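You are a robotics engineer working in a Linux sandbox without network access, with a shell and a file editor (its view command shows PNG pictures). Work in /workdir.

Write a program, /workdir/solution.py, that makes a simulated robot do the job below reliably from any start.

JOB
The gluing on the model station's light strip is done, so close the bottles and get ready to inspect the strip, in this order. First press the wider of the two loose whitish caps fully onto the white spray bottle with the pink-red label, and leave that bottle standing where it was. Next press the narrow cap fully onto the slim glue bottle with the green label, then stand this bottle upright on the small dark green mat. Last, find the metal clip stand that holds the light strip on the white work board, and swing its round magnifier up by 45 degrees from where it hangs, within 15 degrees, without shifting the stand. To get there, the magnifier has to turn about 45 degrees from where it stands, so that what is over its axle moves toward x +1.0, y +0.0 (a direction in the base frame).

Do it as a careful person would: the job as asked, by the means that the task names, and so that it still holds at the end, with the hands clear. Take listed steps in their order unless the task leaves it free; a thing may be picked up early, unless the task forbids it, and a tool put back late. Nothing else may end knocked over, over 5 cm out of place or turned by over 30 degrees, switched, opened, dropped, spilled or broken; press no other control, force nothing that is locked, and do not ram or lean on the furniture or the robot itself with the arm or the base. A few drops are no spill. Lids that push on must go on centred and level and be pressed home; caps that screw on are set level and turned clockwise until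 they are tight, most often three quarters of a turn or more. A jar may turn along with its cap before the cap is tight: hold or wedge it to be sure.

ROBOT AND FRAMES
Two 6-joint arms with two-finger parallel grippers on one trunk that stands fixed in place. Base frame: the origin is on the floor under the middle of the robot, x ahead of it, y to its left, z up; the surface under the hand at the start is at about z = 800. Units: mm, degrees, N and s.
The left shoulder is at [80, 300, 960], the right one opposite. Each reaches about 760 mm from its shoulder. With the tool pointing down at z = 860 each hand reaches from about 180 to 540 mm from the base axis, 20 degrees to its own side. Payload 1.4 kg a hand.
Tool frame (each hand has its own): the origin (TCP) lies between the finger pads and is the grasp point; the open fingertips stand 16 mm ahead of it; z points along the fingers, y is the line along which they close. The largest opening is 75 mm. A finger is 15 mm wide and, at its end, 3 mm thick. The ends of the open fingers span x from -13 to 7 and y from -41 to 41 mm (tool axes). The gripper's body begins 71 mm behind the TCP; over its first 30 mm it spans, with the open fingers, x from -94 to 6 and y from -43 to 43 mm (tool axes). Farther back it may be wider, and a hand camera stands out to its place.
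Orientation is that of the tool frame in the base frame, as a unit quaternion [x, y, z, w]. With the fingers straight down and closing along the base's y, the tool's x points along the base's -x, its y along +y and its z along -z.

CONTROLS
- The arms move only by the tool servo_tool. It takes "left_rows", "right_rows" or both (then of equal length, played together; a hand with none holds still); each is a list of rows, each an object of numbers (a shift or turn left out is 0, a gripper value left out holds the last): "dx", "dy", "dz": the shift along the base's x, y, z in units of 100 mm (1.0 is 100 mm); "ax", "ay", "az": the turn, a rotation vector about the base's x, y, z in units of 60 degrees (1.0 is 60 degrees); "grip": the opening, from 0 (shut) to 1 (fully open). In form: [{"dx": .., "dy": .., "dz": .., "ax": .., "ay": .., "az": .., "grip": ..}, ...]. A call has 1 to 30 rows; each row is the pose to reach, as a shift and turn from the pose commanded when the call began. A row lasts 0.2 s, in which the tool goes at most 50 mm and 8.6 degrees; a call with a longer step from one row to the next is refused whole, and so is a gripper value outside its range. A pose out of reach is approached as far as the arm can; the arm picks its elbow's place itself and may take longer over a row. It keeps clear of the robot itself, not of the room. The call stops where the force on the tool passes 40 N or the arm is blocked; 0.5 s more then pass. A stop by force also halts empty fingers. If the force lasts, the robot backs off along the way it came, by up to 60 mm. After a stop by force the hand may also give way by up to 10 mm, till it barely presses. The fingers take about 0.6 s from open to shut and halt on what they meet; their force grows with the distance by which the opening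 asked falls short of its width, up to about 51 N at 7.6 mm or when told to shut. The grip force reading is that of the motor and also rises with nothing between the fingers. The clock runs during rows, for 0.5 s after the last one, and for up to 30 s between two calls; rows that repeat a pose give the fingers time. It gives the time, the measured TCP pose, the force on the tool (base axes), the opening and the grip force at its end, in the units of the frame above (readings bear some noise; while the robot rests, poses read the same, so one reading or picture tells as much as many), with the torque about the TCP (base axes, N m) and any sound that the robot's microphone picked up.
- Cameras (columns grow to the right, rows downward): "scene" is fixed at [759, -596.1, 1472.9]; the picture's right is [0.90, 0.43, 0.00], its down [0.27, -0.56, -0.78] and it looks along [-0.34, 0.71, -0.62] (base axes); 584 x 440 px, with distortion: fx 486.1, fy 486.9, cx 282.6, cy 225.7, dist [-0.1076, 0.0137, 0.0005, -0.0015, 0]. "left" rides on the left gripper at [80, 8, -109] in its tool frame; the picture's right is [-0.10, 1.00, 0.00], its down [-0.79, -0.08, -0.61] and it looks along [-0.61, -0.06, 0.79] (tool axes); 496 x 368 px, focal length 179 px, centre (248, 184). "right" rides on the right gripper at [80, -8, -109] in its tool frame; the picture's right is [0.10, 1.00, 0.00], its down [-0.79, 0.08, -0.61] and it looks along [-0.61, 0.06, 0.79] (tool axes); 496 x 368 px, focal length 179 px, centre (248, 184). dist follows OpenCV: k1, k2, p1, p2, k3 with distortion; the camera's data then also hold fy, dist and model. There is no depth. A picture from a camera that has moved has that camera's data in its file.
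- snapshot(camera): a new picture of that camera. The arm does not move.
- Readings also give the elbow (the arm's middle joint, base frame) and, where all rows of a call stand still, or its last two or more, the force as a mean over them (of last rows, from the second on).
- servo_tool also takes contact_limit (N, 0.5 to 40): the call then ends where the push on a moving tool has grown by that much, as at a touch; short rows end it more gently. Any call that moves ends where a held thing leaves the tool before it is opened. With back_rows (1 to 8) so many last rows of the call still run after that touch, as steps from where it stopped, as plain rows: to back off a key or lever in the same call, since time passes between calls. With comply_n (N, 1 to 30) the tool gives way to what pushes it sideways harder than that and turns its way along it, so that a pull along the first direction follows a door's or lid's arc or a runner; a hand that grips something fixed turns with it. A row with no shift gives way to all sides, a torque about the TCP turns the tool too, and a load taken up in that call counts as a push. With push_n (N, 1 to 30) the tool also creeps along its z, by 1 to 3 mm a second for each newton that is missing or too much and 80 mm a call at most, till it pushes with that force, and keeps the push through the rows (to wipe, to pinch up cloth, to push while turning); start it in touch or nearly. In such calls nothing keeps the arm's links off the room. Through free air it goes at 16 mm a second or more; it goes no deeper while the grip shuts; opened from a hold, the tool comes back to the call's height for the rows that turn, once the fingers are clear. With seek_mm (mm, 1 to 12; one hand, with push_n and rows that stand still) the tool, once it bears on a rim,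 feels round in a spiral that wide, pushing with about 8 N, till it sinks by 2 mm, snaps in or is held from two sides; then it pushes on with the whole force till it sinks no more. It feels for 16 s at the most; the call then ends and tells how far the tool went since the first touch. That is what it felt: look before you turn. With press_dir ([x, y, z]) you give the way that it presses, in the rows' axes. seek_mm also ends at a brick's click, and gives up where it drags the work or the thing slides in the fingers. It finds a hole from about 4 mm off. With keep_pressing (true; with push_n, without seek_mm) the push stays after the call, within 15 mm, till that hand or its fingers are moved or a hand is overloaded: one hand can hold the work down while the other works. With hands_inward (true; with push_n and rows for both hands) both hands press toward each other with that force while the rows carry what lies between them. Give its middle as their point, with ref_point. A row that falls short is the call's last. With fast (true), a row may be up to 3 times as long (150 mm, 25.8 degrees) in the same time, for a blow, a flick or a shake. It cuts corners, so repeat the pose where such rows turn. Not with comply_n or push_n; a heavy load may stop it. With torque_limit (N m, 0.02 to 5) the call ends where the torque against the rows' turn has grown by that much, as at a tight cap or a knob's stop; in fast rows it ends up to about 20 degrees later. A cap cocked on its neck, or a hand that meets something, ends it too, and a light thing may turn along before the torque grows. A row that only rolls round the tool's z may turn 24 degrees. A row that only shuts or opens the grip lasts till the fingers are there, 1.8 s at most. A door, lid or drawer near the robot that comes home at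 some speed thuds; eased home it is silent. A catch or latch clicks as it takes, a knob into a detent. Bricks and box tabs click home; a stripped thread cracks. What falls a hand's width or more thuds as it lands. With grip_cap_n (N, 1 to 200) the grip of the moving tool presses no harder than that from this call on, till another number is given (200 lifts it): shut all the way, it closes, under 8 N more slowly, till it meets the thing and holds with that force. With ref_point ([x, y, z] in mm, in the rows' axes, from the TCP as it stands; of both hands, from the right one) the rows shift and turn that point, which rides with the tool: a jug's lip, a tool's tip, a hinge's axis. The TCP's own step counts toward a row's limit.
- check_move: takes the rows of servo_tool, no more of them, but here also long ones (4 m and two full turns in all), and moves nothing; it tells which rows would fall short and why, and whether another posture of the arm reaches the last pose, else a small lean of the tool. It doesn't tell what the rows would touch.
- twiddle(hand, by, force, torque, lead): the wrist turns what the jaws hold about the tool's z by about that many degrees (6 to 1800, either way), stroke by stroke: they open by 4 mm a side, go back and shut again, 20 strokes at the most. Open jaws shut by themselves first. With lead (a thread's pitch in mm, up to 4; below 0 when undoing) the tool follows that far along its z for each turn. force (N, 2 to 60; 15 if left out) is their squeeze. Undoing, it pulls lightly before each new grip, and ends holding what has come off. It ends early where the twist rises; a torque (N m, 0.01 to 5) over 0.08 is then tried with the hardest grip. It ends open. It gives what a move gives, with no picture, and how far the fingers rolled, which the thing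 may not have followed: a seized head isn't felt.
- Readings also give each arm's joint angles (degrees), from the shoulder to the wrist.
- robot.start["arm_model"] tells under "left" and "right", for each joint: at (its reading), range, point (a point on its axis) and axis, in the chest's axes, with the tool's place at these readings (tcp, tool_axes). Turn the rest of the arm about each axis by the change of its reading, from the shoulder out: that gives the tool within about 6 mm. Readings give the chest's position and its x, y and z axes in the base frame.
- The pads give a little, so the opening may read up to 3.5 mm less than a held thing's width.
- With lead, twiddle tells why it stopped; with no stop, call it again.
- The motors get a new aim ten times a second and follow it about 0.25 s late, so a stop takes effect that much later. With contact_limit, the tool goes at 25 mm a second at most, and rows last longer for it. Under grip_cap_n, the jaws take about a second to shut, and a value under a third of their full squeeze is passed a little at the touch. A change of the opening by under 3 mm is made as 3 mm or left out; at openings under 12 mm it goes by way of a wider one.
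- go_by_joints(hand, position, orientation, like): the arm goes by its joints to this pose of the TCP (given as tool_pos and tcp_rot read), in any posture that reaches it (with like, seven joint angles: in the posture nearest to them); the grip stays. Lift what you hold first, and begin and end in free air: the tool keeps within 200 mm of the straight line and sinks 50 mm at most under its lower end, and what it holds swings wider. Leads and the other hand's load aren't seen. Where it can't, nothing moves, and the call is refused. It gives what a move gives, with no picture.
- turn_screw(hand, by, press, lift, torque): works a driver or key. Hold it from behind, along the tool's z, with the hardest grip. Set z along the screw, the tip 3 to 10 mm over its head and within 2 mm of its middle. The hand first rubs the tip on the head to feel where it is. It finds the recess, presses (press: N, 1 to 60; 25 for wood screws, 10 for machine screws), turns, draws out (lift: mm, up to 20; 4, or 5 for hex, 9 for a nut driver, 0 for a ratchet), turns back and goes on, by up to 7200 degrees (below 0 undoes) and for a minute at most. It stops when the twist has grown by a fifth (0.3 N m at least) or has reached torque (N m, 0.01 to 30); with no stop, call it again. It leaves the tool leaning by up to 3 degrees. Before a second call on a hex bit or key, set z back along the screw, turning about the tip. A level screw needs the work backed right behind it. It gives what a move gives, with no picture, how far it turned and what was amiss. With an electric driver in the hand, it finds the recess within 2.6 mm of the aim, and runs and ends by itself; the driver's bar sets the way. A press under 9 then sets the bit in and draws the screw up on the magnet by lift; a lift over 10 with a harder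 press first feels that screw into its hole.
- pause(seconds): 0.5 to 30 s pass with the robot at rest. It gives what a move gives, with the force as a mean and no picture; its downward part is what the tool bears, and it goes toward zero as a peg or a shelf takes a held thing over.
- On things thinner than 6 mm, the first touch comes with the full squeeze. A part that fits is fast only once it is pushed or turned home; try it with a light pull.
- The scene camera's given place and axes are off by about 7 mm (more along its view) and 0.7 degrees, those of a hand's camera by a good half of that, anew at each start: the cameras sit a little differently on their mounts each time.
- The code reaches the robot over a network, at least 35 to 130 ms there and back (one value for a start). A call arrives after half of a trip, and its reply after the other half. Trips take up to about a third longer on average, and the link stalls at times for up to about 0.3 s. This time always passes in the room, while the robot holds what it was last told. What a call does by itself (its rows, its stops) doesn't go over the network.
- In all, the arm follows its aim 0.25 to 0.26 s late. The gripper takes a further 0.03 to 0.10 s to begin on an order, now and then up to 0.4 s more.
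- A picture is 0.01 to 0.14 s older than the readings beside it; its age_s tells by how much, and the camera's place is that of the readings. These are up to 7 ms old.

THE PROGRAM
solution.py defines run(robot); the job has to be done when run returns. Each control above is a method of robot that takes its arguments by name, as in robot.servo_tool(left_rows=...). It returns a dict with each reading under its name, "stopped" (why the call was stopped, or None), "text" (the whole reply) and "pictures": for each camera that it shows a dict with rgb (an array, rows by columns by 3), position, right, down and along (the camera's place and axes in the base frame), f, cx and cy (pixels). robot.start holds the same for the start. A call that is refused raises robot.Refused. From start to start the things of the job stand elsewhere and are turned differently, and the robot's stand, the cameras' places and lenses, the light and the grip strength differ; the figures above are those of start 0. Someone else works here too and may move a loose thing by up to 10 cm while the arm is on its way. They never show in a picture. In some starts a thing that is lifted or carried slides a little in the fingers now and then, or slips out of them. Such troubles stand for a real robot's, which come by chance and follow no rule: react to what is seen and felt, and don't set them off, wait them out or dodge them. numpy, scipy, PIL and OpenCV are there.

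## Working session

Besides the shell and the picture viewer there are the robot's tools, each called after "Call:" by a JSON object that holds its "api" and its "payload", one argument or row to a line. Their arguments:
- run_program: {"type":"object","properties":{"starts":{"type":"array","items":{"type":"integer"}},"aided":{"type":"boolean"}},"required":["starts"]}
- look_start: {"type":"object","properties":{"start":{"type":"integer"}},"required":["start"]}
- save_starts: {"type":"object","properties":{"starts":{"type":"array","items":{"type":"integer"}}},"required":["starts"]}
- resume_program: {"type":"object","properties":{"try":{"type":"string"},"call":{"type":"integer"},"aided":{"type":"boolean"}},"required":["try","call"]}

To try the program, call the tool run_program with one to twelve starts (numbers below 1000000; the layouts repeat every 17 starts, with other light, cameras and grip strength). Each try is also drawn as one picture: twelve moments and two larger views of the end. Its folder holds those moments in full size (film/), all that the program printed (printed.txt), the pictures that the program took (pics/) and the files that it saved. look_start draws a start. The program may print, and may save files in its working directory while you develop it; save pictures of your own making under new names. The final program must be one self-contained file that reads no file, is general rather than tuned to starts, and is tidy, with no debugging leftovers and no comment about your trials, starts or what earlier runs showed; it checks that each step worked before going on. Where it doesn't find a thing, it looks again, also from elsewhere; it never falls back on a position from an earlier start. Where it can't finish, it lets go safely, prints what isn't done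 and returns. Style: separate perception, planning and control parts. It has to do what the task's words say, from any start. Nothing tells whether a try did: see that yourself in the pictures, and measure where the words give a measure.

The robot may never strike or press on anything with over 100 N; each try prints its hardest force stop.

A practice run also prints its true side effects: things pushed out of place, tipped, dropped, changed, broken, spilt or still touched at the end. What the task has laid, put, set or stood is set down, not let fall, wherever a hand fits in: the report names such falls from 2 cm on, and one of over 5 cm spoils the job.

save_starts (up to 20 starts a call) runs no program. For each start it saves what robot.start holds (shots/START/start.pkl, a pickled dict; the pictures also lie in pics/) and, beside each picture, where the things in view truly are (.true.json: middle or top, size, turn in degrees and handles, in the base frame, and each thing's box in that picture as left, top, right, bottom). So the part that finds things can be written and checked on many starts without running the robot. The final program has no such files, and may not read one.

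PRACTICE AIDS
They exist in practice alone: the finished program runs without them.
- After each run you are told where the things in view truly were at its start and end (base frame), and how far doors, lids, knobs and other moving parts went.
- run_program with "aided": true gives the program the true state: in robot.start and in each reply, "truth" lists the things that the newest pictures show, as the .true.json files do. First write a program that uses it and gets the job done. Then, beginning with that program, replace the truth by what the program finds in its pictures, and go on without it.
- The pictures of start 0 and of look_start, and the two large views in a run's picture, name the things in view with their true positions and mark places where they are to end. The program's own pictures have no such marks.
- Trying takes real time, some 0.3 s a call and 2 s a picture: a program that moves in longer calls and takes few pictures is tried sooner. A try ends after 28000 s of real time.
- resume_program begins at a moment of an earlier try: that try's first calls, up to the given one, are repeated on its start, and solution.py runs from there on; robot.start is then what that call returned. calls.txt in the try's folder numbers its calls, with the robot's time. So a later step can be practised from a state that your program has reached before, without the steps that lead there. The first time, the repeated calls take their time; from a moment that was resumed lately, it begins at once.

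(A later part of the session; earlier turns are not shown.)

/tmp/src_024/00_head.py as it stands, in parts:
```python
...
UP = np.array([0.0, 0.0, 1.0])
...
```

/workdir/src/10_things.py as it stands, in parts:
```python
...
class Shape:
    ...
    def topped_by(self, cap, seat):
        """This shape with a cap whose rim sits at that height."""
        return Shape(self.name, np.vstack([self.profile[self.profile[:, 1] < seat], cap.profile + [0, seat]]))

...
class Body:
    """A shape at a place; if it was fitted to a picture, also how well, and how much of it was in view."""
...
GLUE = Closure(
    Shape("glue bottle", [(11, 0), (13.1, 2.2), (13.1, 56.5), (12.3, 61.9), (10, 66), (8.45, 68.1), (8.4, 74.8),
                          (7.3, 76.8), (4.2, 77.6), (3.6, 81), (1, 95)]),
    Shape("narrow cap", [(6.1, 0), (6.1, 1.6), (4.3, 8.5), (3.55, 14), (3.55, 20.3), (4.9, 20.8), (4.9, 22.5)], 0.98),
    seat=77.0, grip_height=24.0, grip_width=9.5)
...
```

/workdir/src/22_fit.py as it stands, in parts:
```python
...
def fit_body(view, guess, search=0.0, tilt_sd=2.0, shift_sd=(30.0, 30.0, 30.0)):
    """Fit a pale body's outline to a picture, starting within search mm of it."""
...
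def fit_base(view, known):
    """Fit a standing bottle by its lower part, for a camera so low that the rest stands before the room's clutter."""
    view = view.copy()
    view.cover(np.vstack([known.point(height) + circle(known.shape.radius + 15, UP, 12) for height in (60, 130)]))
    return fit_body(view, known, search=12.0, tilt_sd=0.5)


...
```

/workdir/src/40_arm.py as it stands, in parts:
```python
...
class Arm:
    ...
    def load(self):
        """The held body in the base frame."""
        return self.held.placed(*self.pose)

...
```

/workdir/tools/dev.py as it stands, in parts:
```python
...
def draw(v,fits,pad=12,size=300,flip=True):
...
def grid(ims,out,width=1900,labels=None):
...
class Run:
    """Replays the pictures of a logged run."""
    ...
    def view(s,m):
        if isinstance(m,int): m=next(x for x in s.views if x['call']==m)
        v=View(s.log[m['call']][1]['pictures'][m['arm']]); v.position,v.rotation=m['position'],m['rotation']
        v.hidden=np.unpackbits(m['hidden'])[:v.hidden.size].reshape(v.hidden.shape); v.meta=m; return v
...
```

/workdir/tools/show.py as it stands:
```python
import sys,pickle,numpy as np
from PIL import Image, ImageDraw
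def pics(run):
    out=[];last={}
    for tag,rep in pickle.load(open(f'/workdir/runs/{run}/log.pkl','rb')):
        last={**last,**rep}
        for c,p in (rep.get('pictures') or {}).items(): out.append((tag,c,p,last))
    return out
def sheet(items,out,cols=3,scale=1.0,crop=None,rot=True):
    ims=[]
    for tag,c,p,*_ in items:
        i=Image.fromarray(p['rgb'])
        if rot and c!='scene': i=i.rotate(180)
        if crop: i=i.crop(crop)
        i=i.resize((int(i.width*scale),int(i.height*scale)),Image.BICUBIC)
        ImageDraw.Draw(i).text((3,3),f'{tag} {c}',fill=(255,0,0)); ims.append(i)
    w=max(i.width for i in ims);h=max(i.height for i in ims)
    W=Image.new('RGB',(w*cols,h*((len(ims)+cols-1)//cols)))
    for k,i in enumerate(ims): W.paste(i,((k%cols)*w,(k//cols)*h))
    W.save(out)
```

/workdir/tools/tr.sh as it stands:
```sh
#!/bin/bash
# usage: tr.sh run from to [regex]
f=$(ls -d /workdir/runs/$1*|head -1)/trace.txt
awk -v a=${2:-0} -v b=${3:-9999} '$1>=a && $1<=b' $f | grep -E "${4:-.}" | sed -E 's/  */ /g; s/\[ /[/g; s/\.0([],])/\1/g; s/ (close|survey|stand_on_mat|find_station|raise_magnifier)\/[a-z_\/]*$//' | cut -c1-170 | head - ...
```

Call:
{"api": "run_program", "payload": {
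  "starts": [100,101,102,103,104,105,106,107,108,109]
}}

```text
start 100: the program ran to its end; ended at 281 s after 190 calls; force stops 0; side effects: none; picture: runs/028_start100/film.png
truly, at the start (base frame, mm): glue activator bottle middle [403.0, -72.0, 852.0], turned 143.0 degrees; instant glue bottle middle [483.0, 129.0, 847.0], turned -21.0 degrees; small craft mat middle [654.0, -72.0, 803.0], turned -90.0 degrees; magnifier middle [669.0, 85.0, 856.0], turned to -0.2 degrees (shut -5.0, open 95.0); glue cap middle [490.0, 180.0, 811.0], turned -90.0 degrees; spray cap middle [500.0, -160.0, 814.0], turned -90.0 degrees; activator spray button middle [403.0, -72.0, 915.0], slid to -0.0 (shut 0.0, open 5.0); notched model roof middle [670.0, 350.0, 810.0], turned -84.0 degrees; model entrance steps middle [630.0, 510.0, 806.0], turned -86.0 degrees; spare-clamp wing nut middle [739.0, 169.0, 863.0], turned to -0.0 degrees (shut -180.0, open 90.0); green circuit board middle [725.0, 452.0, 801.0], turned -98.0 degrees; pliers handle middle [744.0, -164.0, 828.0], turned to 34.0 degrees (shut 0.0, open 50.0); magnifier wing nut middle [725.0, 81.0, 886.0], turned to 0.0 degrees (shut -180.0, open 90.0); long-nose pliers middle [782.0, -171.0, 828.0], turned 63.0 degrees; stand cross bar middle [750.0, 97.0, 876.0], turned to -0.0 degrees (shut -60.0, open 60.0); helping-hands stand middle [750.0, 86.0, 851.0], turned -91.0 degrees
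truly, at the end (base frame, mm): glue activator bottle middle [404.0, -71.0, 852.0], turned 143.0 degrees; instant glue bottle middle [664.0, -76.0, 851.0], turned -48.0 degrees; small craft mat middle [654.0, -72.0, 803.0], turned -90.0 degrees; magnifier middle [669.0, 82.0, 907.0], turned to 41.2 degrees (shut -5.0, open 95.0); spray cap middle [404.0, -71.0, 912.0], turned -79.0 degrees; model entrance steps middle [630.0, 510.0, 806.0], turned -86.0 degrees; notched model roof middle [670.0, 350.0, 810.0], turned -84.0 degrees; model wall panel middle [510.0, -700.0, 801.0], turned -90.0 degrees; sponge middle [390.0, -780.0, 816.0]
truly, parts that move: magnifier turns from -5 (shut) to 95 (open) degrees: -0.2 at the start, -0.2 to 41.2 on the way, 41.2 at the end; activator spray button slides from 0 (shut) to 5 (open) mm: -0 at the start, -0 to -0 on the way, -0 at the end; spare-clamp wing nut turns from -180 (shut) to 90 (open) degrees: -0 at the start, -0 to -0 on the way, 0 at the end; pliers handle turns from 0 (shut) to 50 (open) degrees: 34 at the start, 34 to 34 on the way, 34 at the end; magnifier wing nut turns from -180 (shut) to 90 (open) degrees: 0 at the start, 0 to 0 on the way, 0 at the end; stand cross bar turns from -60 (shut) to 60 (open) degrees: -0 at the start, -0.3 to -0 on the way, -0.3 at the end; clip arm turns from -60 (shut) to 60 (open) degrees: -0 at the start, -0.1 to -0 on the way, -0.1 at the end; spare clamp pin turns from -50 (shut) to 50 (open) degrees: -0 at the start, -0 to -0 on the way, -0 at the end
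189 All done.

start 101: the program ran to its end; ended at 400 s after 262 calls; force stops 0; side effects: none; picture: runs/028_start101/film.png
truly, at the start (base frame, mm): glue activator bottle middle [477.0, -102.0, 852.0], turned 152.0 degrees; instant glue bottle middle [527.0, 192.0, 847.0], turned 13.0 degrees; small craft mat middle [654.0, -122.0, 803.0], turned -90.0 degrees; magnifier middle [669.0, 35.0, 856.0], turned to -0.2 degrees (shut -5.0, open 95.0); spray cap middle [500.0, -210.0, 814.0], turned -90.0 degrees; glue cap middle [490.0, 130.0, 811.0], turned -90.0 degrees; activator spray button middle [477.0, -102.0, 915.0], slid to -0.0 (shut 0.0, open 5.0); notched model roof middle [670.0, 300.0, 810.0], turned -84.0 degrees; model entrance steps middle [630.0, 460.0, 806.0], turned -86.0 degrees; green circuit board middle [725.0, 402.0, 801.0], turned -98.0 degrees; pliers handle middle [744.0, -214.0, 828.0], turned to 34.0 degrees (shut 0.0, open 50.0); spare-clamp wing nut middle [739.0, 119.0, 863.0], turned to -0.0 degrees (shut -180.0, open 90.0); long-nose pliers middle [782.0, -221.0, 828.0], turned 63.0 degrees; yellow strip lead middle [765.0, -151.0, 881.0]; blue strip lead middle [754.0, -88.0, 846.0]; solder reel middle [801.0, 391.0, 815.0], turned -70.0 degrees
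truly, at the end (base frame, mm): glue activator bottle middle [478.0, -102.0, 852.0], turned 151.0 degrees; instant glue bottle middle [660.0, -120.0, 851.0], turned -33.0 degrees; small craft mat middle [654.0, -122.0, 803.0], turned -90.0 degrees; magnifier middle [669.0, 29.0, 909.0], turned to 43.1 degrees (shut -5.0, open 95.0); spray cap middle [478.0, -102.0, 912.0], turned -78.0 degrees; model entrance steps middle [630.0, 460.0, 806.0], turned -86.0 degrees; notched model roof middle [670.0, 300.0, 810.0], turned -84.0 degrees
truly, parts that move: magnifier turns from -5 (shut) to 95 (open) degrees: -0.2 at the start, -0.2 to 43.1 on the way, 43.1 at the end; activator spray button slides from 0 (shut) to 5 (open) mm: -0 at the start, -0 to -0 on the way, -0 at the end; pliers handle turns from 0 (shut) to 50 (open) degrees: 34 at the start, 34 to 34 on the way, 34 at the end; spare-clamp wing nut turns from -180 (shut) to 90 (open) degrees: -0 at the start, -0 to -0 on the way, -0 at the end; magnifier wing nut turns from -180 (shut) to 90 (open) degrees: 0 at the start, 0 to 0 on the way, 0 at the end; stand cross bar turns from -60 (shut) to 60 (open) degrees: -0 at the start, -0.2 to -0 on the way, -0.2 at the end; clip arm turns from -60 (shut) to 60 (open) degrees: -0 at the start, -0.1 to -0 on the way, -0.1 at the end; crocodile clip turns from 0 (shut) to 26 (open) degrees: -0.1 at the start, -0.1 to -0.1 on the way, -0.1 at the end
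121 While trying to stand the glue bottle on the mat: a pose is out of the right arm's reach.
261 All done.

start 102: the program ran to its end; ended at 271 s after 189 calls; force stops 0; side effects: none; picture: runs/028_start102/film.png
truly, at the start (base frame, mm): glue activator bottle middle [414.0, -14.0, 852.0], turned -167.0 degrees; instant glue bottle middle [475.0, 125.0, 847.0], turned 54.0 degrees; small craft mat middle [654.0, -22.0, 803.0], turned -90.0 degrees; magnifier middle [669.0, 135.0, 856.0], turned to -0.2 degrees (shut -5.0, open 95.0); glue cap middle [490.0, 230.0, 811.0], turned -90.0 degrees; spray cap middle [500.0, -110.0, 814.0], turned -90.0 degrees; activator spray button middle [414.0, -14.0, 915.0], slid to -0.0 (shut 0.0, open 5.0); notched model roof middle [670.0, 400.0, 810.0], turned -84.0 degrees; model entrance steps middle [630.0, 560.0, 806.0], turned -86.0 degrees; magnifier wing nut middle [725.0, 131.0, 886.0], turned to 0.0 degrees (shut -180.0, open 90.0); model wall panel middle [510.0, -650.0, 801.0], turned -90.0 degrees; stand cross bar middle [750.0, 147.0, 876.0], turned to -0.0 degrees (shut -60.0, open 60.0); helping-hands stand middle [750.0, 136.0, 851.0], turned -91.0 degrees; bar wing nut middle [763.0, 154.0, 879.0], turned to -0.0 degrees (shut -180.0, open 90.0); pliers handle middle [744.0, -114.0, 828.0], turned to 34.0 degrees (shut 0.0, open 50.0); clip wing nut middle [747.0, 87.0, 895.0], turned to 0.0 degrees (shut -180.0, open 90.0)
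truly, at the end (base frame, mm): glue activator bottle middle [414.0, -14.0, 852.0], turned -167.0 degrees; instant glue bottle middle [653.0, -18.0, 851.0], turned 49.0 degrees; small craft mat middle [654.0, -22.0, 803.0], turned -90.0 degrees; magnifier middle [665.0, 127.0, 911.0], turned to 44.5 degrees (shut -5.0, open 95.0); model wall panel middle [510.0, -650.0, 801.0], turned -90.0 degrees; sponge middle [390.0, -730.0, 816.0]; spray cap middle [414.0, -14.0, 912.0], turned -75.0 degrees; notched model roof middle [670.0, 400.0, 810.0], turned -84.0 degrees
truly, parts that move: magnifier turns from -5 (shut) to 95 (open) degrees: -0.2 at the start, -0.2 to 44.5 on the way, 44.5 at the end; activator spray button slides from 0 (shut) to 5 (open) mm: -0 at the start, -0 to -0 on the way, -0 at the end; magnifier wing nut turns from -180 (shut) to 90 (open) degrees: 0 at the start, 0 to 0 on the way, 0 at the end; stand cross bar turns from -60 (shut) to 60 (open) degrees: -0 at the start, -0.2 to -0 on the way, -0.2 at the end; bar wing nut turns from -180 (shut) to 90 (open) degrees: -0 at the start, -0 to -0 on the way, -0 at the end; pliers handle turns from 0 (shut) to 50 (open) degrees: 34 at the start, 34 to 34 on the way, 34 at the end; clip wing nut turns from -180 (shut) to 90 (open) degrees: 0 at the start, 0 to 0 on the way, 0 at the end; clip arm turns from -60 (shut) to 60 (open) degrees: -0 at the start, -0.1 to -0 on the way, -0.1 at the end
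188 All done.

start 103: the program ran to its end; ended at 319 s after 204 calls; force stops 0; side effects: none; picture: runs/028_start103/film.png
truly, at the start (base frame, mm): glue activator bottle middle [381.0, -11.0, 852.0], turned -163.0 degrees; instant glue bottle middle [495.0, 239.0, 847.0], turned -89.0 degrees; small craft mat middle [604.0, -22.0, 803.0], turned -90.0 degrees; magnifier middle [619.0, 135.0, 856.0], turned to -0.2 degrees (shut -5.0, open 95.0); glue cap middle [440.0, 230.0, 811.0], turned -90.0 degrees; spray cap middle [450.0, -110.0, 814.0], turned -90.0 degrees; notched model roof middle [620.0, 400.0, 810.0], turned -84.0 degrees; activator spray button middle [381.0, -11.0, 915.0], slid to -0.0 (shut 0.0, open 5.0); spare-clamp wing nut middle [689.0, 219.0, 863.0], turned to -0.0 degrees (shut -180.0, open 90.0); magnifier wing nut middle [675.0, 131.0, 886.0], turned to 0.0 degrees (shut -180.0, open 90.0); model entrance steps middle [580.0, 560.0, 806.0], turned -86.0 degrees; stand cross bar middle [700.0, 147.0, 876.0], turned to -0.0 degrees (shut -60.0, open 60.0); helping-hands stand middle [700.0, 136.0, 851.0], turned -91.0 degrees; bar wing nut middle [713.0, 154.0, 879.0], turned to -0.0 degrees (shut -180.0, open 90.0); green circuit board middle [675.0, 502.0, 801.0], turned -98.0 degrees; pliers handle middle [694.0, -114.0, 828.0], turned to 34.0 degrees (shut 0.0, open 50.0)
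truly, at the end (base frame, mm): glue activator bottle middle [381.0, -11.0, 852.0], turned -162.0 degrees; instant glue bottle middle [600.0, -15.0, 851.0], turned -112.0 degrees; small craft mat middle [604.0, -22.0, 803.0], turned -90.0 degrees; magnifier middle [624.0, 129.0, 908.0], turned to 41.9 degrees (shut -5.0, open 95.0); model wall panel middle [460.0, -650.0, 801.0], turned -90.0 degrees; notched model roof middle [620.0, 400.0, 810.0], turned -84.0 degrees; model entrance steps middle [580.0, 560.0, 806.0], turned -86.0 degrees; sponge middle [340.0, -730.0, 816.0]; spray cap middle [381.0, -11.0, 912.0], turned -69.0 degrees; top bench cabinet drawer middle [510.0, -600.0, 671.0], slid to 0.0 (shut 0.0, open 455.0); green circuit board middle [675.0, 502.0, 801.0], turned -98.0 degrees; spare clamp pin middle [680.0, 216.0, 851.0], turned to -0.0 degrees (shut -50.0, open 50.0); spare-clamp wing nut middle [691.0, 216.0, 863.0], turned to 0.0 degrees (shut -180.0, open 90.0); wire spool middle [659.0, -629.0, 815.0], turned 60.0 degrees
truly, parts that move: magnifier turns from -5 (shut) to 95 (open) degrees: -0.2 at the start, -0.2 to 42.2 on the way, 41.9 at the end; activator spray button slides from 0 (shut) to 5 (open) mm: -0 at the start, -0 to -0 on the way, -0 at the end; spare-clamp wing nut turns from -180 (shut) to 90 (open) degrees: -0 at the start, -0 to -0 on the way, 0 at the end; magnifier wing nut turns from -180 (shut) to 90 (open) degrees: 0 at the start, 0 to 0 on the way, 0 at the end; stand cross bar turns from -60 (shut) to 60 (open) degrees: -0 at the start, -0.1 to -0 on the way, -0.1 at the end; bar wing nut turns from -180 (shut) to 90 (open) degrees: -0 at the start, -0 to -0 on the way, -0 at the end; pliers handle turns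 from 0 (shut) to 50 (open) degrees: 34 at the start, 34 to 34 on the way, 34 at the end; clip wing nut turns from -180 (shut) to 90 (open) degrees: 0 at the start, 0 to 0 on the way, 0 at the end
203 All done.

start 104: the program ran to its end; ended at 262 s after 186 calls; force stops 0; side effects: none; picture: runs/028_start104/film.png
truly, at the start (base frame, mm): glue activator bottle middle [342.0, -36.0, 852.0], turned -69.0 degrees; instant glue bottle middle [426.0, 149.0, 847.0], turned 145.0 degrees; small craft mat middle [554.0, -122.0, 803.0], turned -90.0 degrees; magnifier middle [569.0, 35.0, 856.0], turned to -0.2 degrees (shut -5.0, open 95.0); spray cap middle [400.0, -210.0, 814.0], turned -90.0 degrees; glue cap middle [390.0, 130.0, 811.0], turned -90.0 degrees; notched model roof middle [570.0, 300.0, 810.0], turned -84.0 degrees; model entrance steps middle [530.0, 460.0, 806.0], turned -86.0 degrees; green circuit board middle [625.0, 402.0, 801.0], turned -98.0 degrees; pliers handle middle [644.0, -214.0, 828.0], turned to 34.0 degrees (shut 0.0, open 50.0); activator spray button middle [342.0, -36.0, 915.0], slid to -0.0 (shut 0.0, open 5.0); spare clamp pin middle [629.0, 119.0, 851.0], turned to -0.0 degrees (shut -50.0, open 50.0); long-nose pliers middle [682.0, -221.0, 828.0], turned 63.0 degrees; spare-clamp wing nut middle [639.0, 119.0, 863.0], turned to -0.0 degrees (shut -180.0, open 90.0); yellow strip lead middle [665.0, -151.0, 881.0]; blue strip lead middle [654.0, -88.0, 846.0]
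truly, at the end (base frame, mm): glue activator bottle middle [343.0, -36.0, 852.0], turned -70.0 degrees; instant glue bottle middle [546.0, -130.0, 851.0], turned 117.0 degrees; small craft mat middle [554.0, -122.0, 803.0], turned -90.0 degrees; magnifier middle [572.0, 29.0, 911.0], turned to 44.5 degrees (shut -5.0, open 95.0); notched model roof middle [570.0, 300.0, 810.0], turned -84.0 degrees; glue cap middle [546.0, -130.0, 892.0], turned -109.0 degrees; spray cap middle [343.0, -36.0, 912.0], turned -66.0 degrees; model wall panel middle [410.0, -750.0, 801.0], turned -90.0 degrees; pliers handle middle [644.0, -214.0, 828.0], turned to 34.0 degrees (shut 0.0, open 50.0); long-nose pliers middle [682.0, -221.0, 828.0], turned 63.0 degrees; spare clamp pin middle [626.0, 116.0, 851.0], turned to -0.0 degrees (shut -50.0, open 50.0)
truly, parts that move: magnifier turns from -5 (shut) to 95 (open) degrees: -0.2 at the start, -0.2 to 44.6 on the way, 44.5 at the end; pliers handle turns from 0 (shut) to 50 (open) degrees: 34 at the start, 34 to 34 on the way, 34 at the end; activator spray button slides from 0 (shut) to 5 (open) mm: -0 at the start, -0 to -0 on the way, -0 at the end; spare clamp pin turns from -50 (shut) to 50 (open) degrees: -0 at the start, -0 to -0 on the way, -0 at the end; spare-clamp wing nut turns from -180 (shut) to 90 (open) degrees: -0 at the start, -0 to -0 on the way, 0 at the end; clip wing nut turns from -180 (shut) to 90 (open) degrees: 0 at the start, 0 to 0 on the way, 0 at the end; clip arm turns from -60 (shut) to 60 (open) degrees: -0 at the start, -0.1 to -0 on the way, -0.1 at the end; magnifier wing nut turns from -180 (shut) to 90 (open) degrees: 0 at the start, 0 to 0 on the way, 0 at the end
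185 All done.

start 105: the program ran to its end; ended at 341 s after 233 calls; force stops 0; side effects: none; picture: runs/028_start105/film.png
truly, at the start (base frame, mm): glue activator bottle middle [384.0, -147.0, 852.0], turned -154.0 degrees; instant glue bottle middle [574.0, 111.0, 847.0], turned 36.0 degrees; small craft mat middle [654.0, -122.0, 803.0], turned -90.0 degrees; magnifier middle [669.0, 35.0, 856.0], turned to -0.2 degrees (shut -5.0, open 95.0); spray cap middle [500.0, -210.0, 814.0], turned -90.0 degrees; activator spray button middle [384.0, -147.0, 915.0], slid to -0.0 (shut 0.0, open 5.0); glue cap middle [490.0, 130.0, 811.0], turned -90.0 degrees; notched model roof middle [670.0, 300.0, 810.0], turned -84.0 degrees; pliers handle middle [744.0, -214.0, 828.0], turned to 34.0 degrees (shut 0.0, open 50.0); spare clamp pin middle [729.0, 119.0, 851.0], turned to -0.0 degrees (shut -50.0, open 50.0); long-nose pliers middle [782.0, -221.0, 828.0], turned 63.0 degrees; spare-clamp wing nut middle [739.0, 119.0, 863.0], turned to -0.0 degrees (shut -180.0, open 90.0); yellow strip lead middle [765.0, -151.0, 881.0]; blue strip lead middle [754.0, -88.0, 846.0]; solder reel middle [801.0, 391.0, 815.0], turned -70.0 degrees; magnifier wing nut middle [725.0, 31.0, 886.0], turned to 0.0 degrees (shut -180.0, open 90.0)
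truly, at the end (base frame, mm): glue activator bottle middle [384.0, -147.0, 852.0], turned -154.0 degrees; instant glue bottle middle [661.0, -124.0, 851.0], turned 13.0 degrees; small craft mat middle [654.0, -122.0, 803.0], turned -90.0 degrees; magnifier middle [669.0, 23.0, 910.0], turned to 43.3 degrees (shut -5.0, open 95.0); spray cap middle [384.0, -147.0, 912.0], turned -76.0 degrees; notched model roof middle [670.0, 300.0, 810.0], turned -84.0 degrees
truly, parts that move: magnifier turns from -5 (shut) to 95 (open) degrees: -0.2 at the start, -0.2 to 43.3 on the way, 43.3 at the end; activator spray button slides from 0 (shut) to 5 (open) mm: -0 at the start, -0 to -0 on the way, -0 at the end; pliers handle turns from 0 (shut) to 50 (open) degrees: 34 at the start, 34 to 34 on the way, 34 at the end; spare clamp pin turns from -50 (shut) to 50 (open) degrees: -0 at the start, -0 to -0 on the way, -0 at the end; spare-clamp wing nut turns from -180 (shut) to 90 (open) degrees: -0 at the start, -0 to -0 on the way, -0 at the end; magnifier wing nut turns from -180 (shut) to 90 (open) degrees: 0 at the start, 0 to 0 on the way, 0 at the end; stand cross bar turns from -60 (shut) to 60 (open) degrees: -0 at the start, -0.4 to -0 on the way, -0.4 at the end; clip wing nut turns from -180 (shut) to 90 (open) degrees: 0 at the start, 0 to 0 on the way, 0 at the end
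232 All done.

start 106: the program ran to its end; ended at 315 s after 220 calls; force stops 0; side effects: none; picture: runs/028_start106/film.png
truly, at the start (base frame, mm): glue activator bottle middle [385.0, -43.0, 852.0], turned -61.0 degrees; instant glue bottle middle [512.0, 81.0, 847.0], turned 51.0 degrees; small craft mat middle [654.0, -122.0, 803.0], turned -90.0 degrees; magnifier middle [669.0, 35.0, 856.0], turned to -0.2 degrees (shut -5.0, open 95.0); spray cap middle [500.0, -210.0, 814.0], turned -90.0 degrees; glue cap middle [490.0, 130.0, 811.0], turned -90.0 degrees; activator spray button middle [385.0, -43.0, 915.0], slid to -0.0 (shut 0.0, open 5.0); notched model roof middle [670.0, 300.0, 810.0], turned -84.0 degrees; model entrance steps middle [630.0, 460.0, 806.0], turned -86.0 degrees; green circuit board middle [725.0, 402.0, 801.0], turned -98.0 degrees; pliers handle middle [744.0, -214.0, 828.0], turned to 34.0 degrees (shut 0.0, open 50.0); spare-clamp wing nut middle [739.0, 119.0, 863.0], turned to -0.0 degrees (shut -180.0, open 90.0); long-nose pliers middle [782.0, -221.0, 828.0], turned 63.0 degrees; yellow strip lead middle [765.0, -151.0, 881.0]; solder reel middle [801.0, 391.0, 815.0], turned -70.0 degrees; blue strip lead middle [754.0, -88.0, 846.0]
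truly, at the end (base frame, mm): glue activator bottle middle [386.0, -42.0, 852.0], turned -61.0 degrees; instant glue bottle middle [647.0, -132.0, 851.0], turned 39.0 degrees; small craft mat middle [654.0, -122.0, 803.0], turned -90.0 degrees; magnifier middle [668.0, 29.0, 914.0], turned to 46.7 degrees (shut -5.0, open 95.0); model entrance steps middle [630.0, 460.0, 806.0], turned -86.0 degrees; spray cap middle [386.0, -42.0, 912.0], turned -65.0 degrees; notched model roof middle [670.0, 300.0, 810.0], turned -84.0 degrees
truly, parts that move: magnifier turns from -5 (shut) to 95 (open) degrees: -0.2 at the start, -0.3 to 46.7 on the way, 46.7 at the end; activator spray button slides from 0 (shut) to 5 (open) mm: -0 at the start, -0 to -0 on the way, -0 at the end; pliers handle turns from 0 (shut) to 50 (open) degrees: 34 at the start, 34 to 34 on the way, 34 at the end; spare-clamp wing nut turns from -180 (shut) to 90 (open) degrees: -0 at the start, -0 to -0 on the way, -0 at the end; magnifier wing nut turns from -180 (shut) to 90 (open) degrees: 0 at the start, 0 to 0 on the way, 0 at the end; stand cross bar turns from -60 (shut) to 60 (open) degrees: -0 at the start, -0 to -0 on the way, -0 at the end; clip arm turns from -60 (shut) to 60 (open) degrees: -0 at the start, -0.1 to -0 on the way, -0.1 at the end; crocodile clip turns from 0 (shut) to 26 (open) degrees: -0.1 at the start, -0.1 to -0.1 on the way, -0.1 at the end
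219 All done.

start 107: the program ran to its end; ended at 254 s after 173 calls; force stops 0; side effects: none; picture: runs/028_start107/film.png
truly, at the start (base frame, mm): glue activator bottle middle [385.0, 63.0, 852.0], turned -121.0 degrees; instant glue bottle middle [451.0, 4.0, 847.0], turned -77.0 degrees; small craft mat middle [604.0, -72.0, 803.0], turned -90.0 degrees; magnifier middle [619.0, 85.0, 856.0], turned to -0.2 degrees (shut -5.0, open 95.0); glue cap middle [440.0, 180.0, 811.0], turned -90.0 degrees; spray cap middle [450.0, -160.0, 814.0], turned -90.0 degrees; activator spray button middle [385.0, 63.0, 915.0], slid to -0.0 (shut 0.0, open 5.0); notched model roof middle [620.0, 350.0, 810.0], turned -84.0 degrees; model entrance steps middle [580.0, 510.0, 806.0], turned -86.0 degrees; spare clamp pin middle [679.0, 169.0, 851.0], turned to -0.0 degrees (shut -50.0, open 50.0); spare-clamp wing nut middle [689.0, 169.0, 863.0], turned to -0.0 degrees (shut -180.0, open 90.0); green circuit board middle [675.0, 452.0, 801.0], turned -98.0 degrees; pliers handle middle [694.0, -164.0, 828.0], turned to 34.0 degrees (shut 0.0, open 50.0); magnifier wing nut middle [675.0, 81.0, 886.0], turned to 0.0 degrees (shut -180.0, open 90.0); long-nose pliers middle [732.0, -171.0, 828.0], turned 63.0 degrees; stand cross bar middle [700.0, 97.0, 876.0], turned to -0.0 degrees (shut -60.0, open 60.0)
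truly, at the end (base frame, mm): glue activator bottle middle [385.0, 63.0, 852.0], turned -121.0 degrees; instant glue bottle middle [603.0, -77.0, 851.0], turned -93.0 degrees; small craft mat middle [604.0, -72.0, 803.0], turned -90.0 degrees; magnifier middle [619.0, 81.0, 913.0], turned to 46.4 degrees (shut -5.0, open 95.0); model entrance steps middle [580.0, 510.0, 806.0], turned -86.0 degrees; spray cap middle [385.0, 63.0, 912.0], turned -62.0 degrees; notched model roof middle [620.0, 350.0, 810.0], turned -84.0 degrees; model wall panel middle [460.0, -700.0, 801.0], turned -90.0 degrees; green circuit board middle [675.0, 452.0, 801.0], turned -98.0 degrees; sponge middle [340.0, -780.0, 816.0]; glue cap middle [603.0, -77.0, 892.0], turned -102.0 degrees
truly, parts that move: magnifier turns from -5 (shut) to 95 (open) degrees: -0.2 at the start, -0.2 to 46.4 on the way, 46.4 at the end; activator spray button slides from 0 (shut) to 5 (open) mm: -0 at the start, -0 to -0 on the way, -0 at the end; spare clamp pin turns from -50 (shut) to 50 (open) degrees: -0 at the start, -0 to -0 on the way, -0 at the end; spare-clamp wing nut turns from -180 (shut) to 90 (open) degrees: -0 at the start, -0 to -0 on the way, -0 at the end; pliers handle turns from 0 (shut) to 50 (open) degrees: 34 at the start, 34 to 34 on the way, 34 at the end; magnifier wing nut turns from -180 (shut) to 90 (open) degrees: 0 at the start, 0 to 0 on the way, 0 at the end; stand cross bar turns from -60 (shut) to 60 (open) degrees: -0 at the start, -0.2 to -0 on the way, -0.2 at the end; clip wing nut turns from -180 (shut) to 90 (open) degrees: 0 at the start, 0 to 0 on the way, 0 at the end
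172 All done.

start 108: the program ran to its end; ended at 309 s after 203 calls; force stops 0; side effects: none; picture: runs/028_start108/film.png
truly, at the start (base frame, mm): glue activator bottle middle [380.0, -148.0, 852.0], turned -65.0 degrees; instant glue bottle middle [519.0, 170.0, 847.0], turned -138.0 degrees; small craft mat middle [604.0, -122.0, 803.0], turned -90.0 degrees; magnifier middle [619.0, 35.0, 856.0], turned to -0.2 degrees (shut -5.0, open 95.0); spray cap middle [450.0, -210.0, 814.0], turned -90.0 degrees; activator spray button middle [380.0, -148.0, 915.0], slid to -0.0 (shut 0.0, open 5.0); glue cap middle [440.0, 130.0, 811.0], turned -90.0 degrees; notched model roof middle [620.0, 300.0, 810.0], turned -84.0 degrees; pliers handle middle [694.0, -214.0, 828.0], turned to 34.0 degrees (shut 0.0, open 50.0); spare clamp pin middle [679.0, 119.0, 851.0], turned to -0.0 degrees (shut -50.0, open 50.0); long-nose pliers middle [732.0, -221.0, 828.0], turned 63.0 degrees; spare-clamp wing nut middle [689.0, 119.0, 863.0], turned to -0.0 degrees (shut -180.0, open 90.0); yellow strip lead middle [715.0, -151.0, 881.0]; blue strip lead middle [704.0, -88.0, 846.0]; magnifier wing nut middle [675.0, 31.0, 886.0], turned to 0.0 degrees (shut -180.0, open 90.0); stand cross bar middle [700.0, 47.0, 876.0], turned to -0.0 degrees (shut -60.0, open 60.0)
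truly, at the end (base frame, mm): glue activator bottle middle [379.0, -148.0, 852.0], turned -65.0 degrees; instant glue bottle middle [600.0, -126.0, 851.0], turned -166.0 degrees; small craft mat middle [604.0, -122.0, 803.0], turned -90.0 degrees; magnifier middle [624.0, 25.0, 911.0], turned to 44.4 degrees (shut -5.0, open 95.0); spray cap middle [379.0, -148.0, 912.0], turned -100.0 degrees; notched model roof middle [620.0, 300.0, 810.0], turned -84.0 degrees; glue cap middle [600.0, -126.0, 892.0], turned -98.0 degrees; model wall panel middle [460.0, -750.0, 801.0], turned -90.0 degrees
truly, parts that move: magnifier turns from -5 (shut) to 95 (open) degrees: -0.2 at the start, -0.3 to 44.5 on the way, 44.4 at the end; activator spray button slides from 0 (shut) to 5 (open) mm: -0 at the start, -0 to -0 on the way, -0 at the end; pliers handle turns from 0 (shut) to 50 (open) degrees: 34 at the start, 34 to 34 on the way, 34 at the end; spare clamp pin turns from -50 (shut) to 50 (open) degrees: -0 at the start, -0 to -0 on the way, -0 at the end; spare-clamp wing nut turns from -180 (shut) to 90 (open) degrees: -0 at the start, -0 to -0 on the way, -0 at the end; magnifier wing nut turns from -180 (shut) to 90 (open) degrees: 0 at the start, 0 to 0 on the way, 0 at the end; stand cross bar turns from -60 (shut) to 60 (open) degrees: -0 at the start, -1 to -0 on the way, -1 at the end; clip wing nut turns from -180 (shut) to 90 (open) degrees: 0 at the start, 0 to 0 on the way, 0 at the end
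115 While trying to stand the glue bottle on the mat: the glue bottle is not where it was seen.
202 All done.

start 109: the program ran to its end; ended at 273 s after 192 calls; force stops 0; side effects: none; picture: runs/028_start109/film.png
truly, at the start (base frame, mm): glue activator bottle middle [506.0, 77.0, 852.0], turned 122.0 degrees; instant glue bottle middle [443.0, 177.0, 847.0], turned -102.0 degrees; small craft mat middle [654.0, -22.0, 803.0], turned -90.0 degrees; magnifier middle [669.0, 135.0, 856.0], turned to -0.2 degrees (shut -5.0, open 95.0); glue cap middle [490.0, 230.0, 811.0], turned -90.0 degrees; spray cap middle [500.0, -110.0, 814.0], turned -90.0 degrees; activator spray button middle [506.0, 77.0, 915.0], slid to -0.0 (shut 0.0, open 5.0); notched model roof middle [670.0, 400.0, 810.0], turned -84.0 degrees; spare clamp pin middle [729.0, 219.0, 851.0], turned to -0.0 degrees (shut -50.0, open 50.0); spare-clamp wing nut middle [739.0, 219.0, 863.0], turned to -0.0 degrees (shut -180.0, open 90.0); model entrance steps middle [630.0, 560.0, 806.0], turned -86.0 degrees; magnifier wing nut middle [725.0, 131.0, 886.0], turned to 0.0 degrees (shut -180.0, open 90.0); model wall panel middle [510.0, -650.0, 801.0], turned -90.0 degrees; stand cross bar middle [750.0, 147.0, 876.0], turned to -0.0 degrees (shut -60.0, open 60.0); helping-hands stand middle [750.0, 136.0, 851.0], turned -91.0 degrees; green circuit board middle [725.0, 502.0, 801.0], turned -98.0 degrees
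truly, at the end (base frame, mm): glue activator bottle middle [505.0, 77.0, 852.0], turned 122.0 degrees; instant glue bottle middle [646.0, -5.0, 851.0], turned -127.0 degrees; small craft mat middle [654.0, -22.0, 803.0], turned -90.0 degrees; magnifier middle [669.0, 130.0, 911.0], turned to 44.7 degrees (shut -5.0, open 95.0); model wall panel middle [510.0, -650.0, 801.0], turned -90.0 degrees; sponge middle [390.0, -730.0, 816.0]; activator spray button middle [505.0, 77.0, 915.0], slid to -0.0 (shut 0.0, open 5.0); spray cap middle [505.0, 77.0, 912.0], turned -73.0 degrees; notched model roof middle [670.0, 400.0, 810.0], turned -84.0 degrees; model entrance steps middle [630.0, 560.0, 806.0], turned -86.0 degrees
truly, parts that move: magnifier turns from -5 (shut) to 95 (open) degrees: -0.2 at the start, -0.2 to 44.7 on the way, 44.7 at the end; activator spray button slides from 0 (shut) to 5 (open) mm: -0 at the start, -0 to -0 on the way, -0 at the end; spare clamp pin turns from -50 (shut) to 50 (open) degrees: -0 at the start, -0 to -0 on the way, -0 at the end; spare-clamp wing nut turns from -180 (shut) to 90 (open) degrees: -0 at the start, -0 to -0 on the way, 0 at the end; magnifier wing nut turns from -180 (shut) to 90 (open) degrees: 0 at the start, 0 to 0 on the way, 0 at the end; stand cross bar turns from -60 (shut) to 60 (open) degrees: -0 at the start, -0.1 to -0 on the way, -0.1 at the end; pliers handle turns from 0 (shut) to 50 (open) degrees: 34 at the start, 34 to 34 on the way, 34 at the end; clip wing nut turns from -180 (shut) to 90 (open) degrees: 0 at the start, 0 to 0 on the way, 0 at the end
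191 All done.
```

```bash
cd /workdir && ls runs | tail -10 && for d in runs/028*; do echo "$(basename $d) $(grep -cE 'heard snap' $d/trace.txt) snaps; $(grep -E 'PRESS' $d/trace.txt | awk '{printf "%s:%s ", $3, $5}') $(grep -E '!!' $d/trace.txt | grep -v 'heard snap' | cut -c1-100) $(grep cpu $d/trace.txt)"; done; bash tools/tr.sh 028_start101 105 123 'go |slide|fit |plan|PRINT|shut' 40; echo; bash tools/tr.sh 028_start108 95 116 'go |fit |plan|PRINT|shut' 40
```

```text
028_start100
028_start101
028_start102
028_start103
028_start104
028_start105
028_start106
028_start107
028_start108
028_start109
028_start100 2 snaps; wide:True narrow:True   190 cpu 29.76 time 281.20
028_start101 2 snaps; wide:True narrow:True   262 cpu 51.91 time 399.80
028_start102 2 snaps; wide:True narrow:True   189 cpu 31.74 time 271.10
028_start103 2 snaps; wide:False wide:True narrow:True   204 cpu 49.19 time 319.40
028_start104 2 snaps; wide:True narrow:True   186 cpu 26.18 time 261.90
028_start105 2 snaps; wide:True narrow:True   233 cpu 39.46 time 341.40
028_start106 2 snaps; wide:False wide:True narrow:True   220 cpu 30.73 time 314.80
028_start107 2 snaps; wide:True narrow:True   173 cpu 26.12 time 254.30
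028_start108 2 snaps; wide:False wide:True narrow:True   203 cpu 45.86 time 308.80
028_start109 2 snaps; wide:True narrow:True   192 cpu 34.81 time 273.10
106 go right [528.5 199.7 878.1] yaw 47 pitch 55 miss [1.1 -0.4 3.6] rows 7 t 167.80
107 fit glue bottle [537.9 195.5 801.7] err [nan nan nan] moved [6.6 -7.2 1.6] tilt 1.4 q 0.61 seen 0.56 d 136
108 slide right miss [0.3 -0.3 3.1]
109 fit glue bottle [533.8 193.1 804. ] err [nan nan nan] moved [-4.1 -2.3 2.3] tilt 0.6 q 0.53 seen 0.54 d 135
110 slide right miss [-1.6 -0.3 -7.7]
111 fit glue bottle [539.9 208.9 801.6] err [nan nan nan] moved [6.1 15.8 -2.4] tilt 0.4 q 0.43 seen 0.57 d 157
112 slide right miss [-0.1 0.6 2.8]
113 fit glue bottle [544.8 212.3 796.2] err [nan nan nan] moved [4.9 3.4 -5.4] tilt 1.3 q 0.44 seen 0.61 d 144
114 slide right miss [1.9 -0.7 4.4]
115 fit glue bottle [548.3 211.6 796.5] err [nan nan nan] moved [3.5 -0.7 0.3] tilt 1.0 q 0.40 seen 0.55 d 140
116 slide right miss [-0.3 0.6 2.2]
117 fit glue bottle [544.1 205.5 798.7] err [nan nan nan] moved [-4.2 -6.1 2.2] tilt 1.0 q 0.47 seen 0.53 d 132
118 slide right miss [-0.9 -1. -7.4]
119 fit glue bottle [548.4 214.6 799.5] err [nan nan nan] moved [4.3 9. 0.8] tilt 0.6 q 0.44 seen 0.55 d 151
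121 PRINT While trying to stand the glue bottle on the mat: a pose is out of the right arm's reach.
122 go right [310. -400. 1000.] yaw -20 pitch 20 miss [-1. 0.9 -2. ] rows 26 t 192.40

95 fit glue bottle [515.5 171.4 796.6] err [nan nan nan] moved [-0.2 0.1 0.4] tilt 0.4 q 0.76 seen 0.98 d 169
110 fit glue bottle [513.4 172.3 798.2] err [nan nan nan] moved [-1.5 0.6 1.7] tilt 0.5 q 0.71 seen 1.00 d 164
110 plan carry 11.43 right 50
110 plan carry 11.43 right 50
111 go left [310. 400. 1000.] yaw 20 pitch 20 miss [-0.6 -0.3 1.8] rows 14 t 163.70
112 go right [558.5 -135.6 965. ] yaw 18 pitch 30 miss [-0.5 -0.2 0.3] rows 15 t 167.30
114 go right [478.8 136.2 965. ] yaw 46 pitch 40 miss [-0.9 -0.1 0.4] rows 13 t 171.10
115 fit glue bottle [527.1 169.5 792. ] err [nan nan nan] moved [3.3 5.1 -8. ] tilt 5.3 q 0.43 seen 1.00 d 218
115 fit glue bottle [536.6 178.6 774.3] err [nan nan nan] moved [9.5 9.1 -17.7] tilt 5.2 q 0.46 seen 0.48 d 234
115 fit glue bottle [527.1 169.5 792. ] err [nan nan nan] moved [3.3 5.1 -8. ] tilt 5.3 q 0.43 seen 1.00 d 218
115 fit glue bottle [536.6 178.6 774.3] err [nan nan nan] moved [9.5 9.1 -17.7] tilt 5.2 q 0.46 seen 0.48 d 234
115 fit glue bottle [530.2 172.8 792.5] err [nan nan nan] moved [-7.1 -5.3 -7.5] tilt 2.1 q 0.45 seen 1.00 d 219
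115 fit glue bottle [537.1 179.2 774.2] err [nan nan nan] moved [6.9 6.4 -18.4] tilt 1.9 q 0.46 seen 0.48 d 232
115 fit glue bottle [526.9 169.3 792. ] err [nan nan nan] moved [16. 21. -8.] tilt 5.4 q 0.43 seen 1.00 d 217
115 fit glue bottle [536.3 178.2 774.9] err [nan nan nan] moved [9.4 8.9 -17.1] tilt 5.4 q 0.45 seen 0.46 d 234
115 PRINT While trying to stand the glue bottle on the mat: the glue bottle is not where it was seen.
116 go right [310. -400. 1000.] yaw -20 pitch 20 miss [-1.3 0. -2.1] rows 23 t 177.00
```

View /workdir/runs/028_start105/film.png

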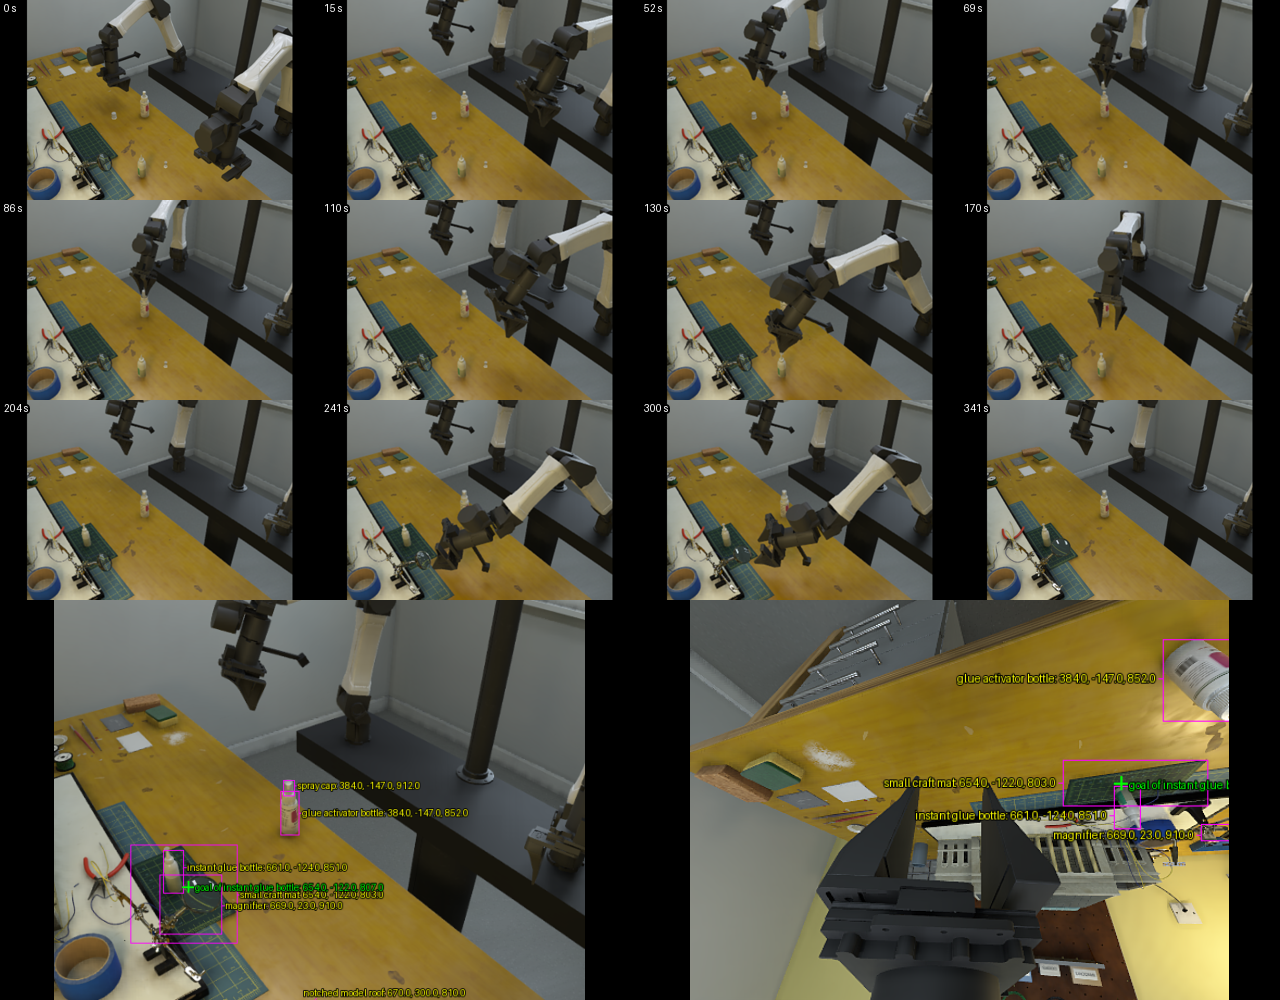

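```bash
cd /workdir && cat > tools/t44.py <<'EOF'
from dev import *
sh=GLUE.bottle.topped_by(GLUE.cap,GLUE.seat); ims=[];lab=[]
for run,calls in (('028_start101',(105,107,109,111,113,117)),('028_start108',(115,))):
    r=Run(run); ev=pickle.load(open(f'/workdir/runs/{run}/ev.pkl','rb'))
    for c in calls:
        v=r.view(c); b=[e for e in ev if e[0]=='fit' and e[1]==c and e[2]['name']=='glue bottle'][0][2]
        k=Body(sh,v.meta['bodies']['glue bottle']['foot'],UP)
        f=fit_base(v,k) if 'straddle' in v.meta['tag'] else fit_body(v,Body(sh,b['foot'],b['axis']),0,4.0)
        ims.append(draw(v,[f],size=380,pad=30)); lab.append(f'{run[-3:]} {c} q{f.quality:.2f}')
grid(ims,'/workdir/view/a.png',labels=lab,width=1900)
EOF
cd tools && python t44.py; cd ..; bash tools/tr.sh 028_start101 100 106 'go |fit |plan|plumb' 20;  bash tools/tr.sh 028_start101 122 200 'go |plan|shut|fit glue' 50 | grep -v 'err \[nan nan nan\] moved .* d [34]..'| sed 's/err \[nan nan nan\] //' | tail -32
```

```text
100 go left [310. 400. 1000.] yaw 20 pitch 20 miss [-0.6 -0.6 -0.2] rows 13 t 156.40
101 go right [621.9 -139.7 965. ] yaw 16 pitch 40 miss [0.2 1.6 0.7] rows 17 t 160.50
103 go right [460.7 132. 965. ] yaw 47 pitch 40 miss [-0.2 0.6 1.9] rows 14 t 164.50
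104 fit glue bottle [532.1 201.3 799.9] err [nan nan nan] moved [-0.4 0.3 -0.1] tilt 2.4 q 0.64 seen 1.00 d 259
104 plumb right glue bottle tilt [1.9 1.5] off [-0.8 -0.4 -0.4]
106 go right [528.5 199.7 878.1] yaw 47 pitch 55 miss [1.1 -0.4 3.6] rows 7 t 167.80
128 go right [450. -230. 990.] yaw 45 pitch 30 miss [-0.9 -0. -1.3] rows 12 t 202.90
129 fit glue bottle [510.3 212.8 800.2] moved [3.9 3.2 0.2] tilt 2.0 q 0.65 seen 0.69 d 532 start_over/survey/look
130 go left [310. 400. 1000.] yaw 20 pitch 20 miss [0.1 -0.6 0.2] rows 12 t 207.80
131 go right [310. -400. 1000.] yaw -20 pitch 20 miss [-1.1 1.2 -1.2] rows 13 t 211.10
131 plan carry 46.61 right 55
131 plan carry 25.75 left 45
132 go left [470.1 215.3 965. ] yaw -12 pitch 30 miss [-1.3 0.1 -0.5] rows 11 t 222.40
133 fit glue bottle [520.5 201. 799.5] moved [1.5 -0.1 -0.5] tilt 0.8 q 0.75 seen 1.00 d 224
135 go left [516. 202.1 877.3] yaw -12 pitch 45 miss [-1.6 1.1 -0.3] rows 6 t 226.90
136 fit glue bottle [518.6 197.7 801.2] moved [-1.4 -3.5 1.9] tilt 0.7 q 0.78 seen 0.50 d 140
138 fit glue bottle [525.3 195. 796.9] moved [6.8 -2.7 -4.3] tilt 0.6 q 0.44 seen 0.59 d 144
140 fit glue bottle [523.4 195.5 798.4] moved [-1.9 0.5 1.6] tilt 1.3 q 0.43 seen 0.57 d 133
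142 fit glue bottle [525.7 195.9 797.6] moved [2.3 0.3 -0.8] tilt 0.1 q 0.45 seen 0.58 d 137
143 shut left w 25.80 f 9.70
146 go left [422.3 115.1 866.8] yaw -27 pitch 45 miss [-2.5 1.3 -3.1] rows 10 t 240.20
160 plan carry 5.44 right 45
161 go left [310. 400. 1000.] yaw 20 pitch 20 miss [-0.9 0.8 -0.4] rows 14 t 262.20
162 go right [614. -138. 965.] yaw 16 pitch 35 miss [-1.2 -0.1 1. ] rows 17 t 266.30
164 go right [400.4 70.2 965. ] yaw 47 pitch 30 miss [-0.5 -0.2 0.3] rows 13 t 270.10
165 fit glue bottle [437.5 111.4 802.4] moved [-1. -1.2 2.4] tilt 1.6 q 0.66 seen 1.00 d 229
167 go right [435.3 106.9 880.1] yaw 47 pitch 45 miss [-0.2 -0.7 1.1] rows 6 t 273.60
168 fit glue bottle [445.2 110. 797.8] moved [7.2 0.2 -4.4] tilt 0.6 q 0.68 seen 0.52 d 149
170 fit glue bottle [443. 108.4 800.6] moved [-2.2 -1.6 2.8] tilt 0.9 q 0.63 seen 0.56 d 136
172 fit glue bottle [444.7 112.3 799.3] moved [1.7 3.9 -1.2] tilt 0.4 q 0.55 seen 0.58 d 144
174 fit glue bottle [441.6 110.8 800.3] moved [-3.2 -1.5 0.9] tilt 0.8 q 0.63 seen 0.57 d 137
175 shut right w 25.40 f 13.50
178 go right [661.8 -122.1 874.9] yaw 16 pitch 45 miss [-0.9 -1.5 -0.4] rows 29 t 290.80
194 go right [621.9 -135.9 965. ] yaw 16 pitch 40 miss [0.4 -0.4 -2.3] rows 6 t 309.80
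195 fit glue bottle [668.9 -121.5 802.5] moved [-1. -0.9 2.5] tilt 7.9 q 0.44 seen 1.00 d 201
195 fit glue bottle [663.2 -123.4 809.2] moved [-5.7 -1.8 6.7] tilt 7.8 q 0.66 seen 0.37 d 194
197 go right [310. -400. 1000.] yaw -20 pitch 20 miss [-0.8 0.8 -0.5] rows 17 t 314.60
199 go left [584. 100.5 980. ] yaw -32 pitch 55 miss [-0.4 -0.3 0.3] rows 17 t 319.90Traceback (most recent call last):
  File "/workdir/tools/t44.py", line 6, in <module>
    v=r.view(c); b=[e for e in ev if e[0]=='fit' and e[1]==c and e[2]['name']=='glue bottle'][0][2]
  File "/workdir/tools/dev.py", line 40, in view
    if isinstance(m,int): m=next(x for x in s.views if x['call']==m)
                            ~~~~^^^^^^^^^^^^^^^^^^^^^^^^^^^^^^^^^^^^
StopIteration
```

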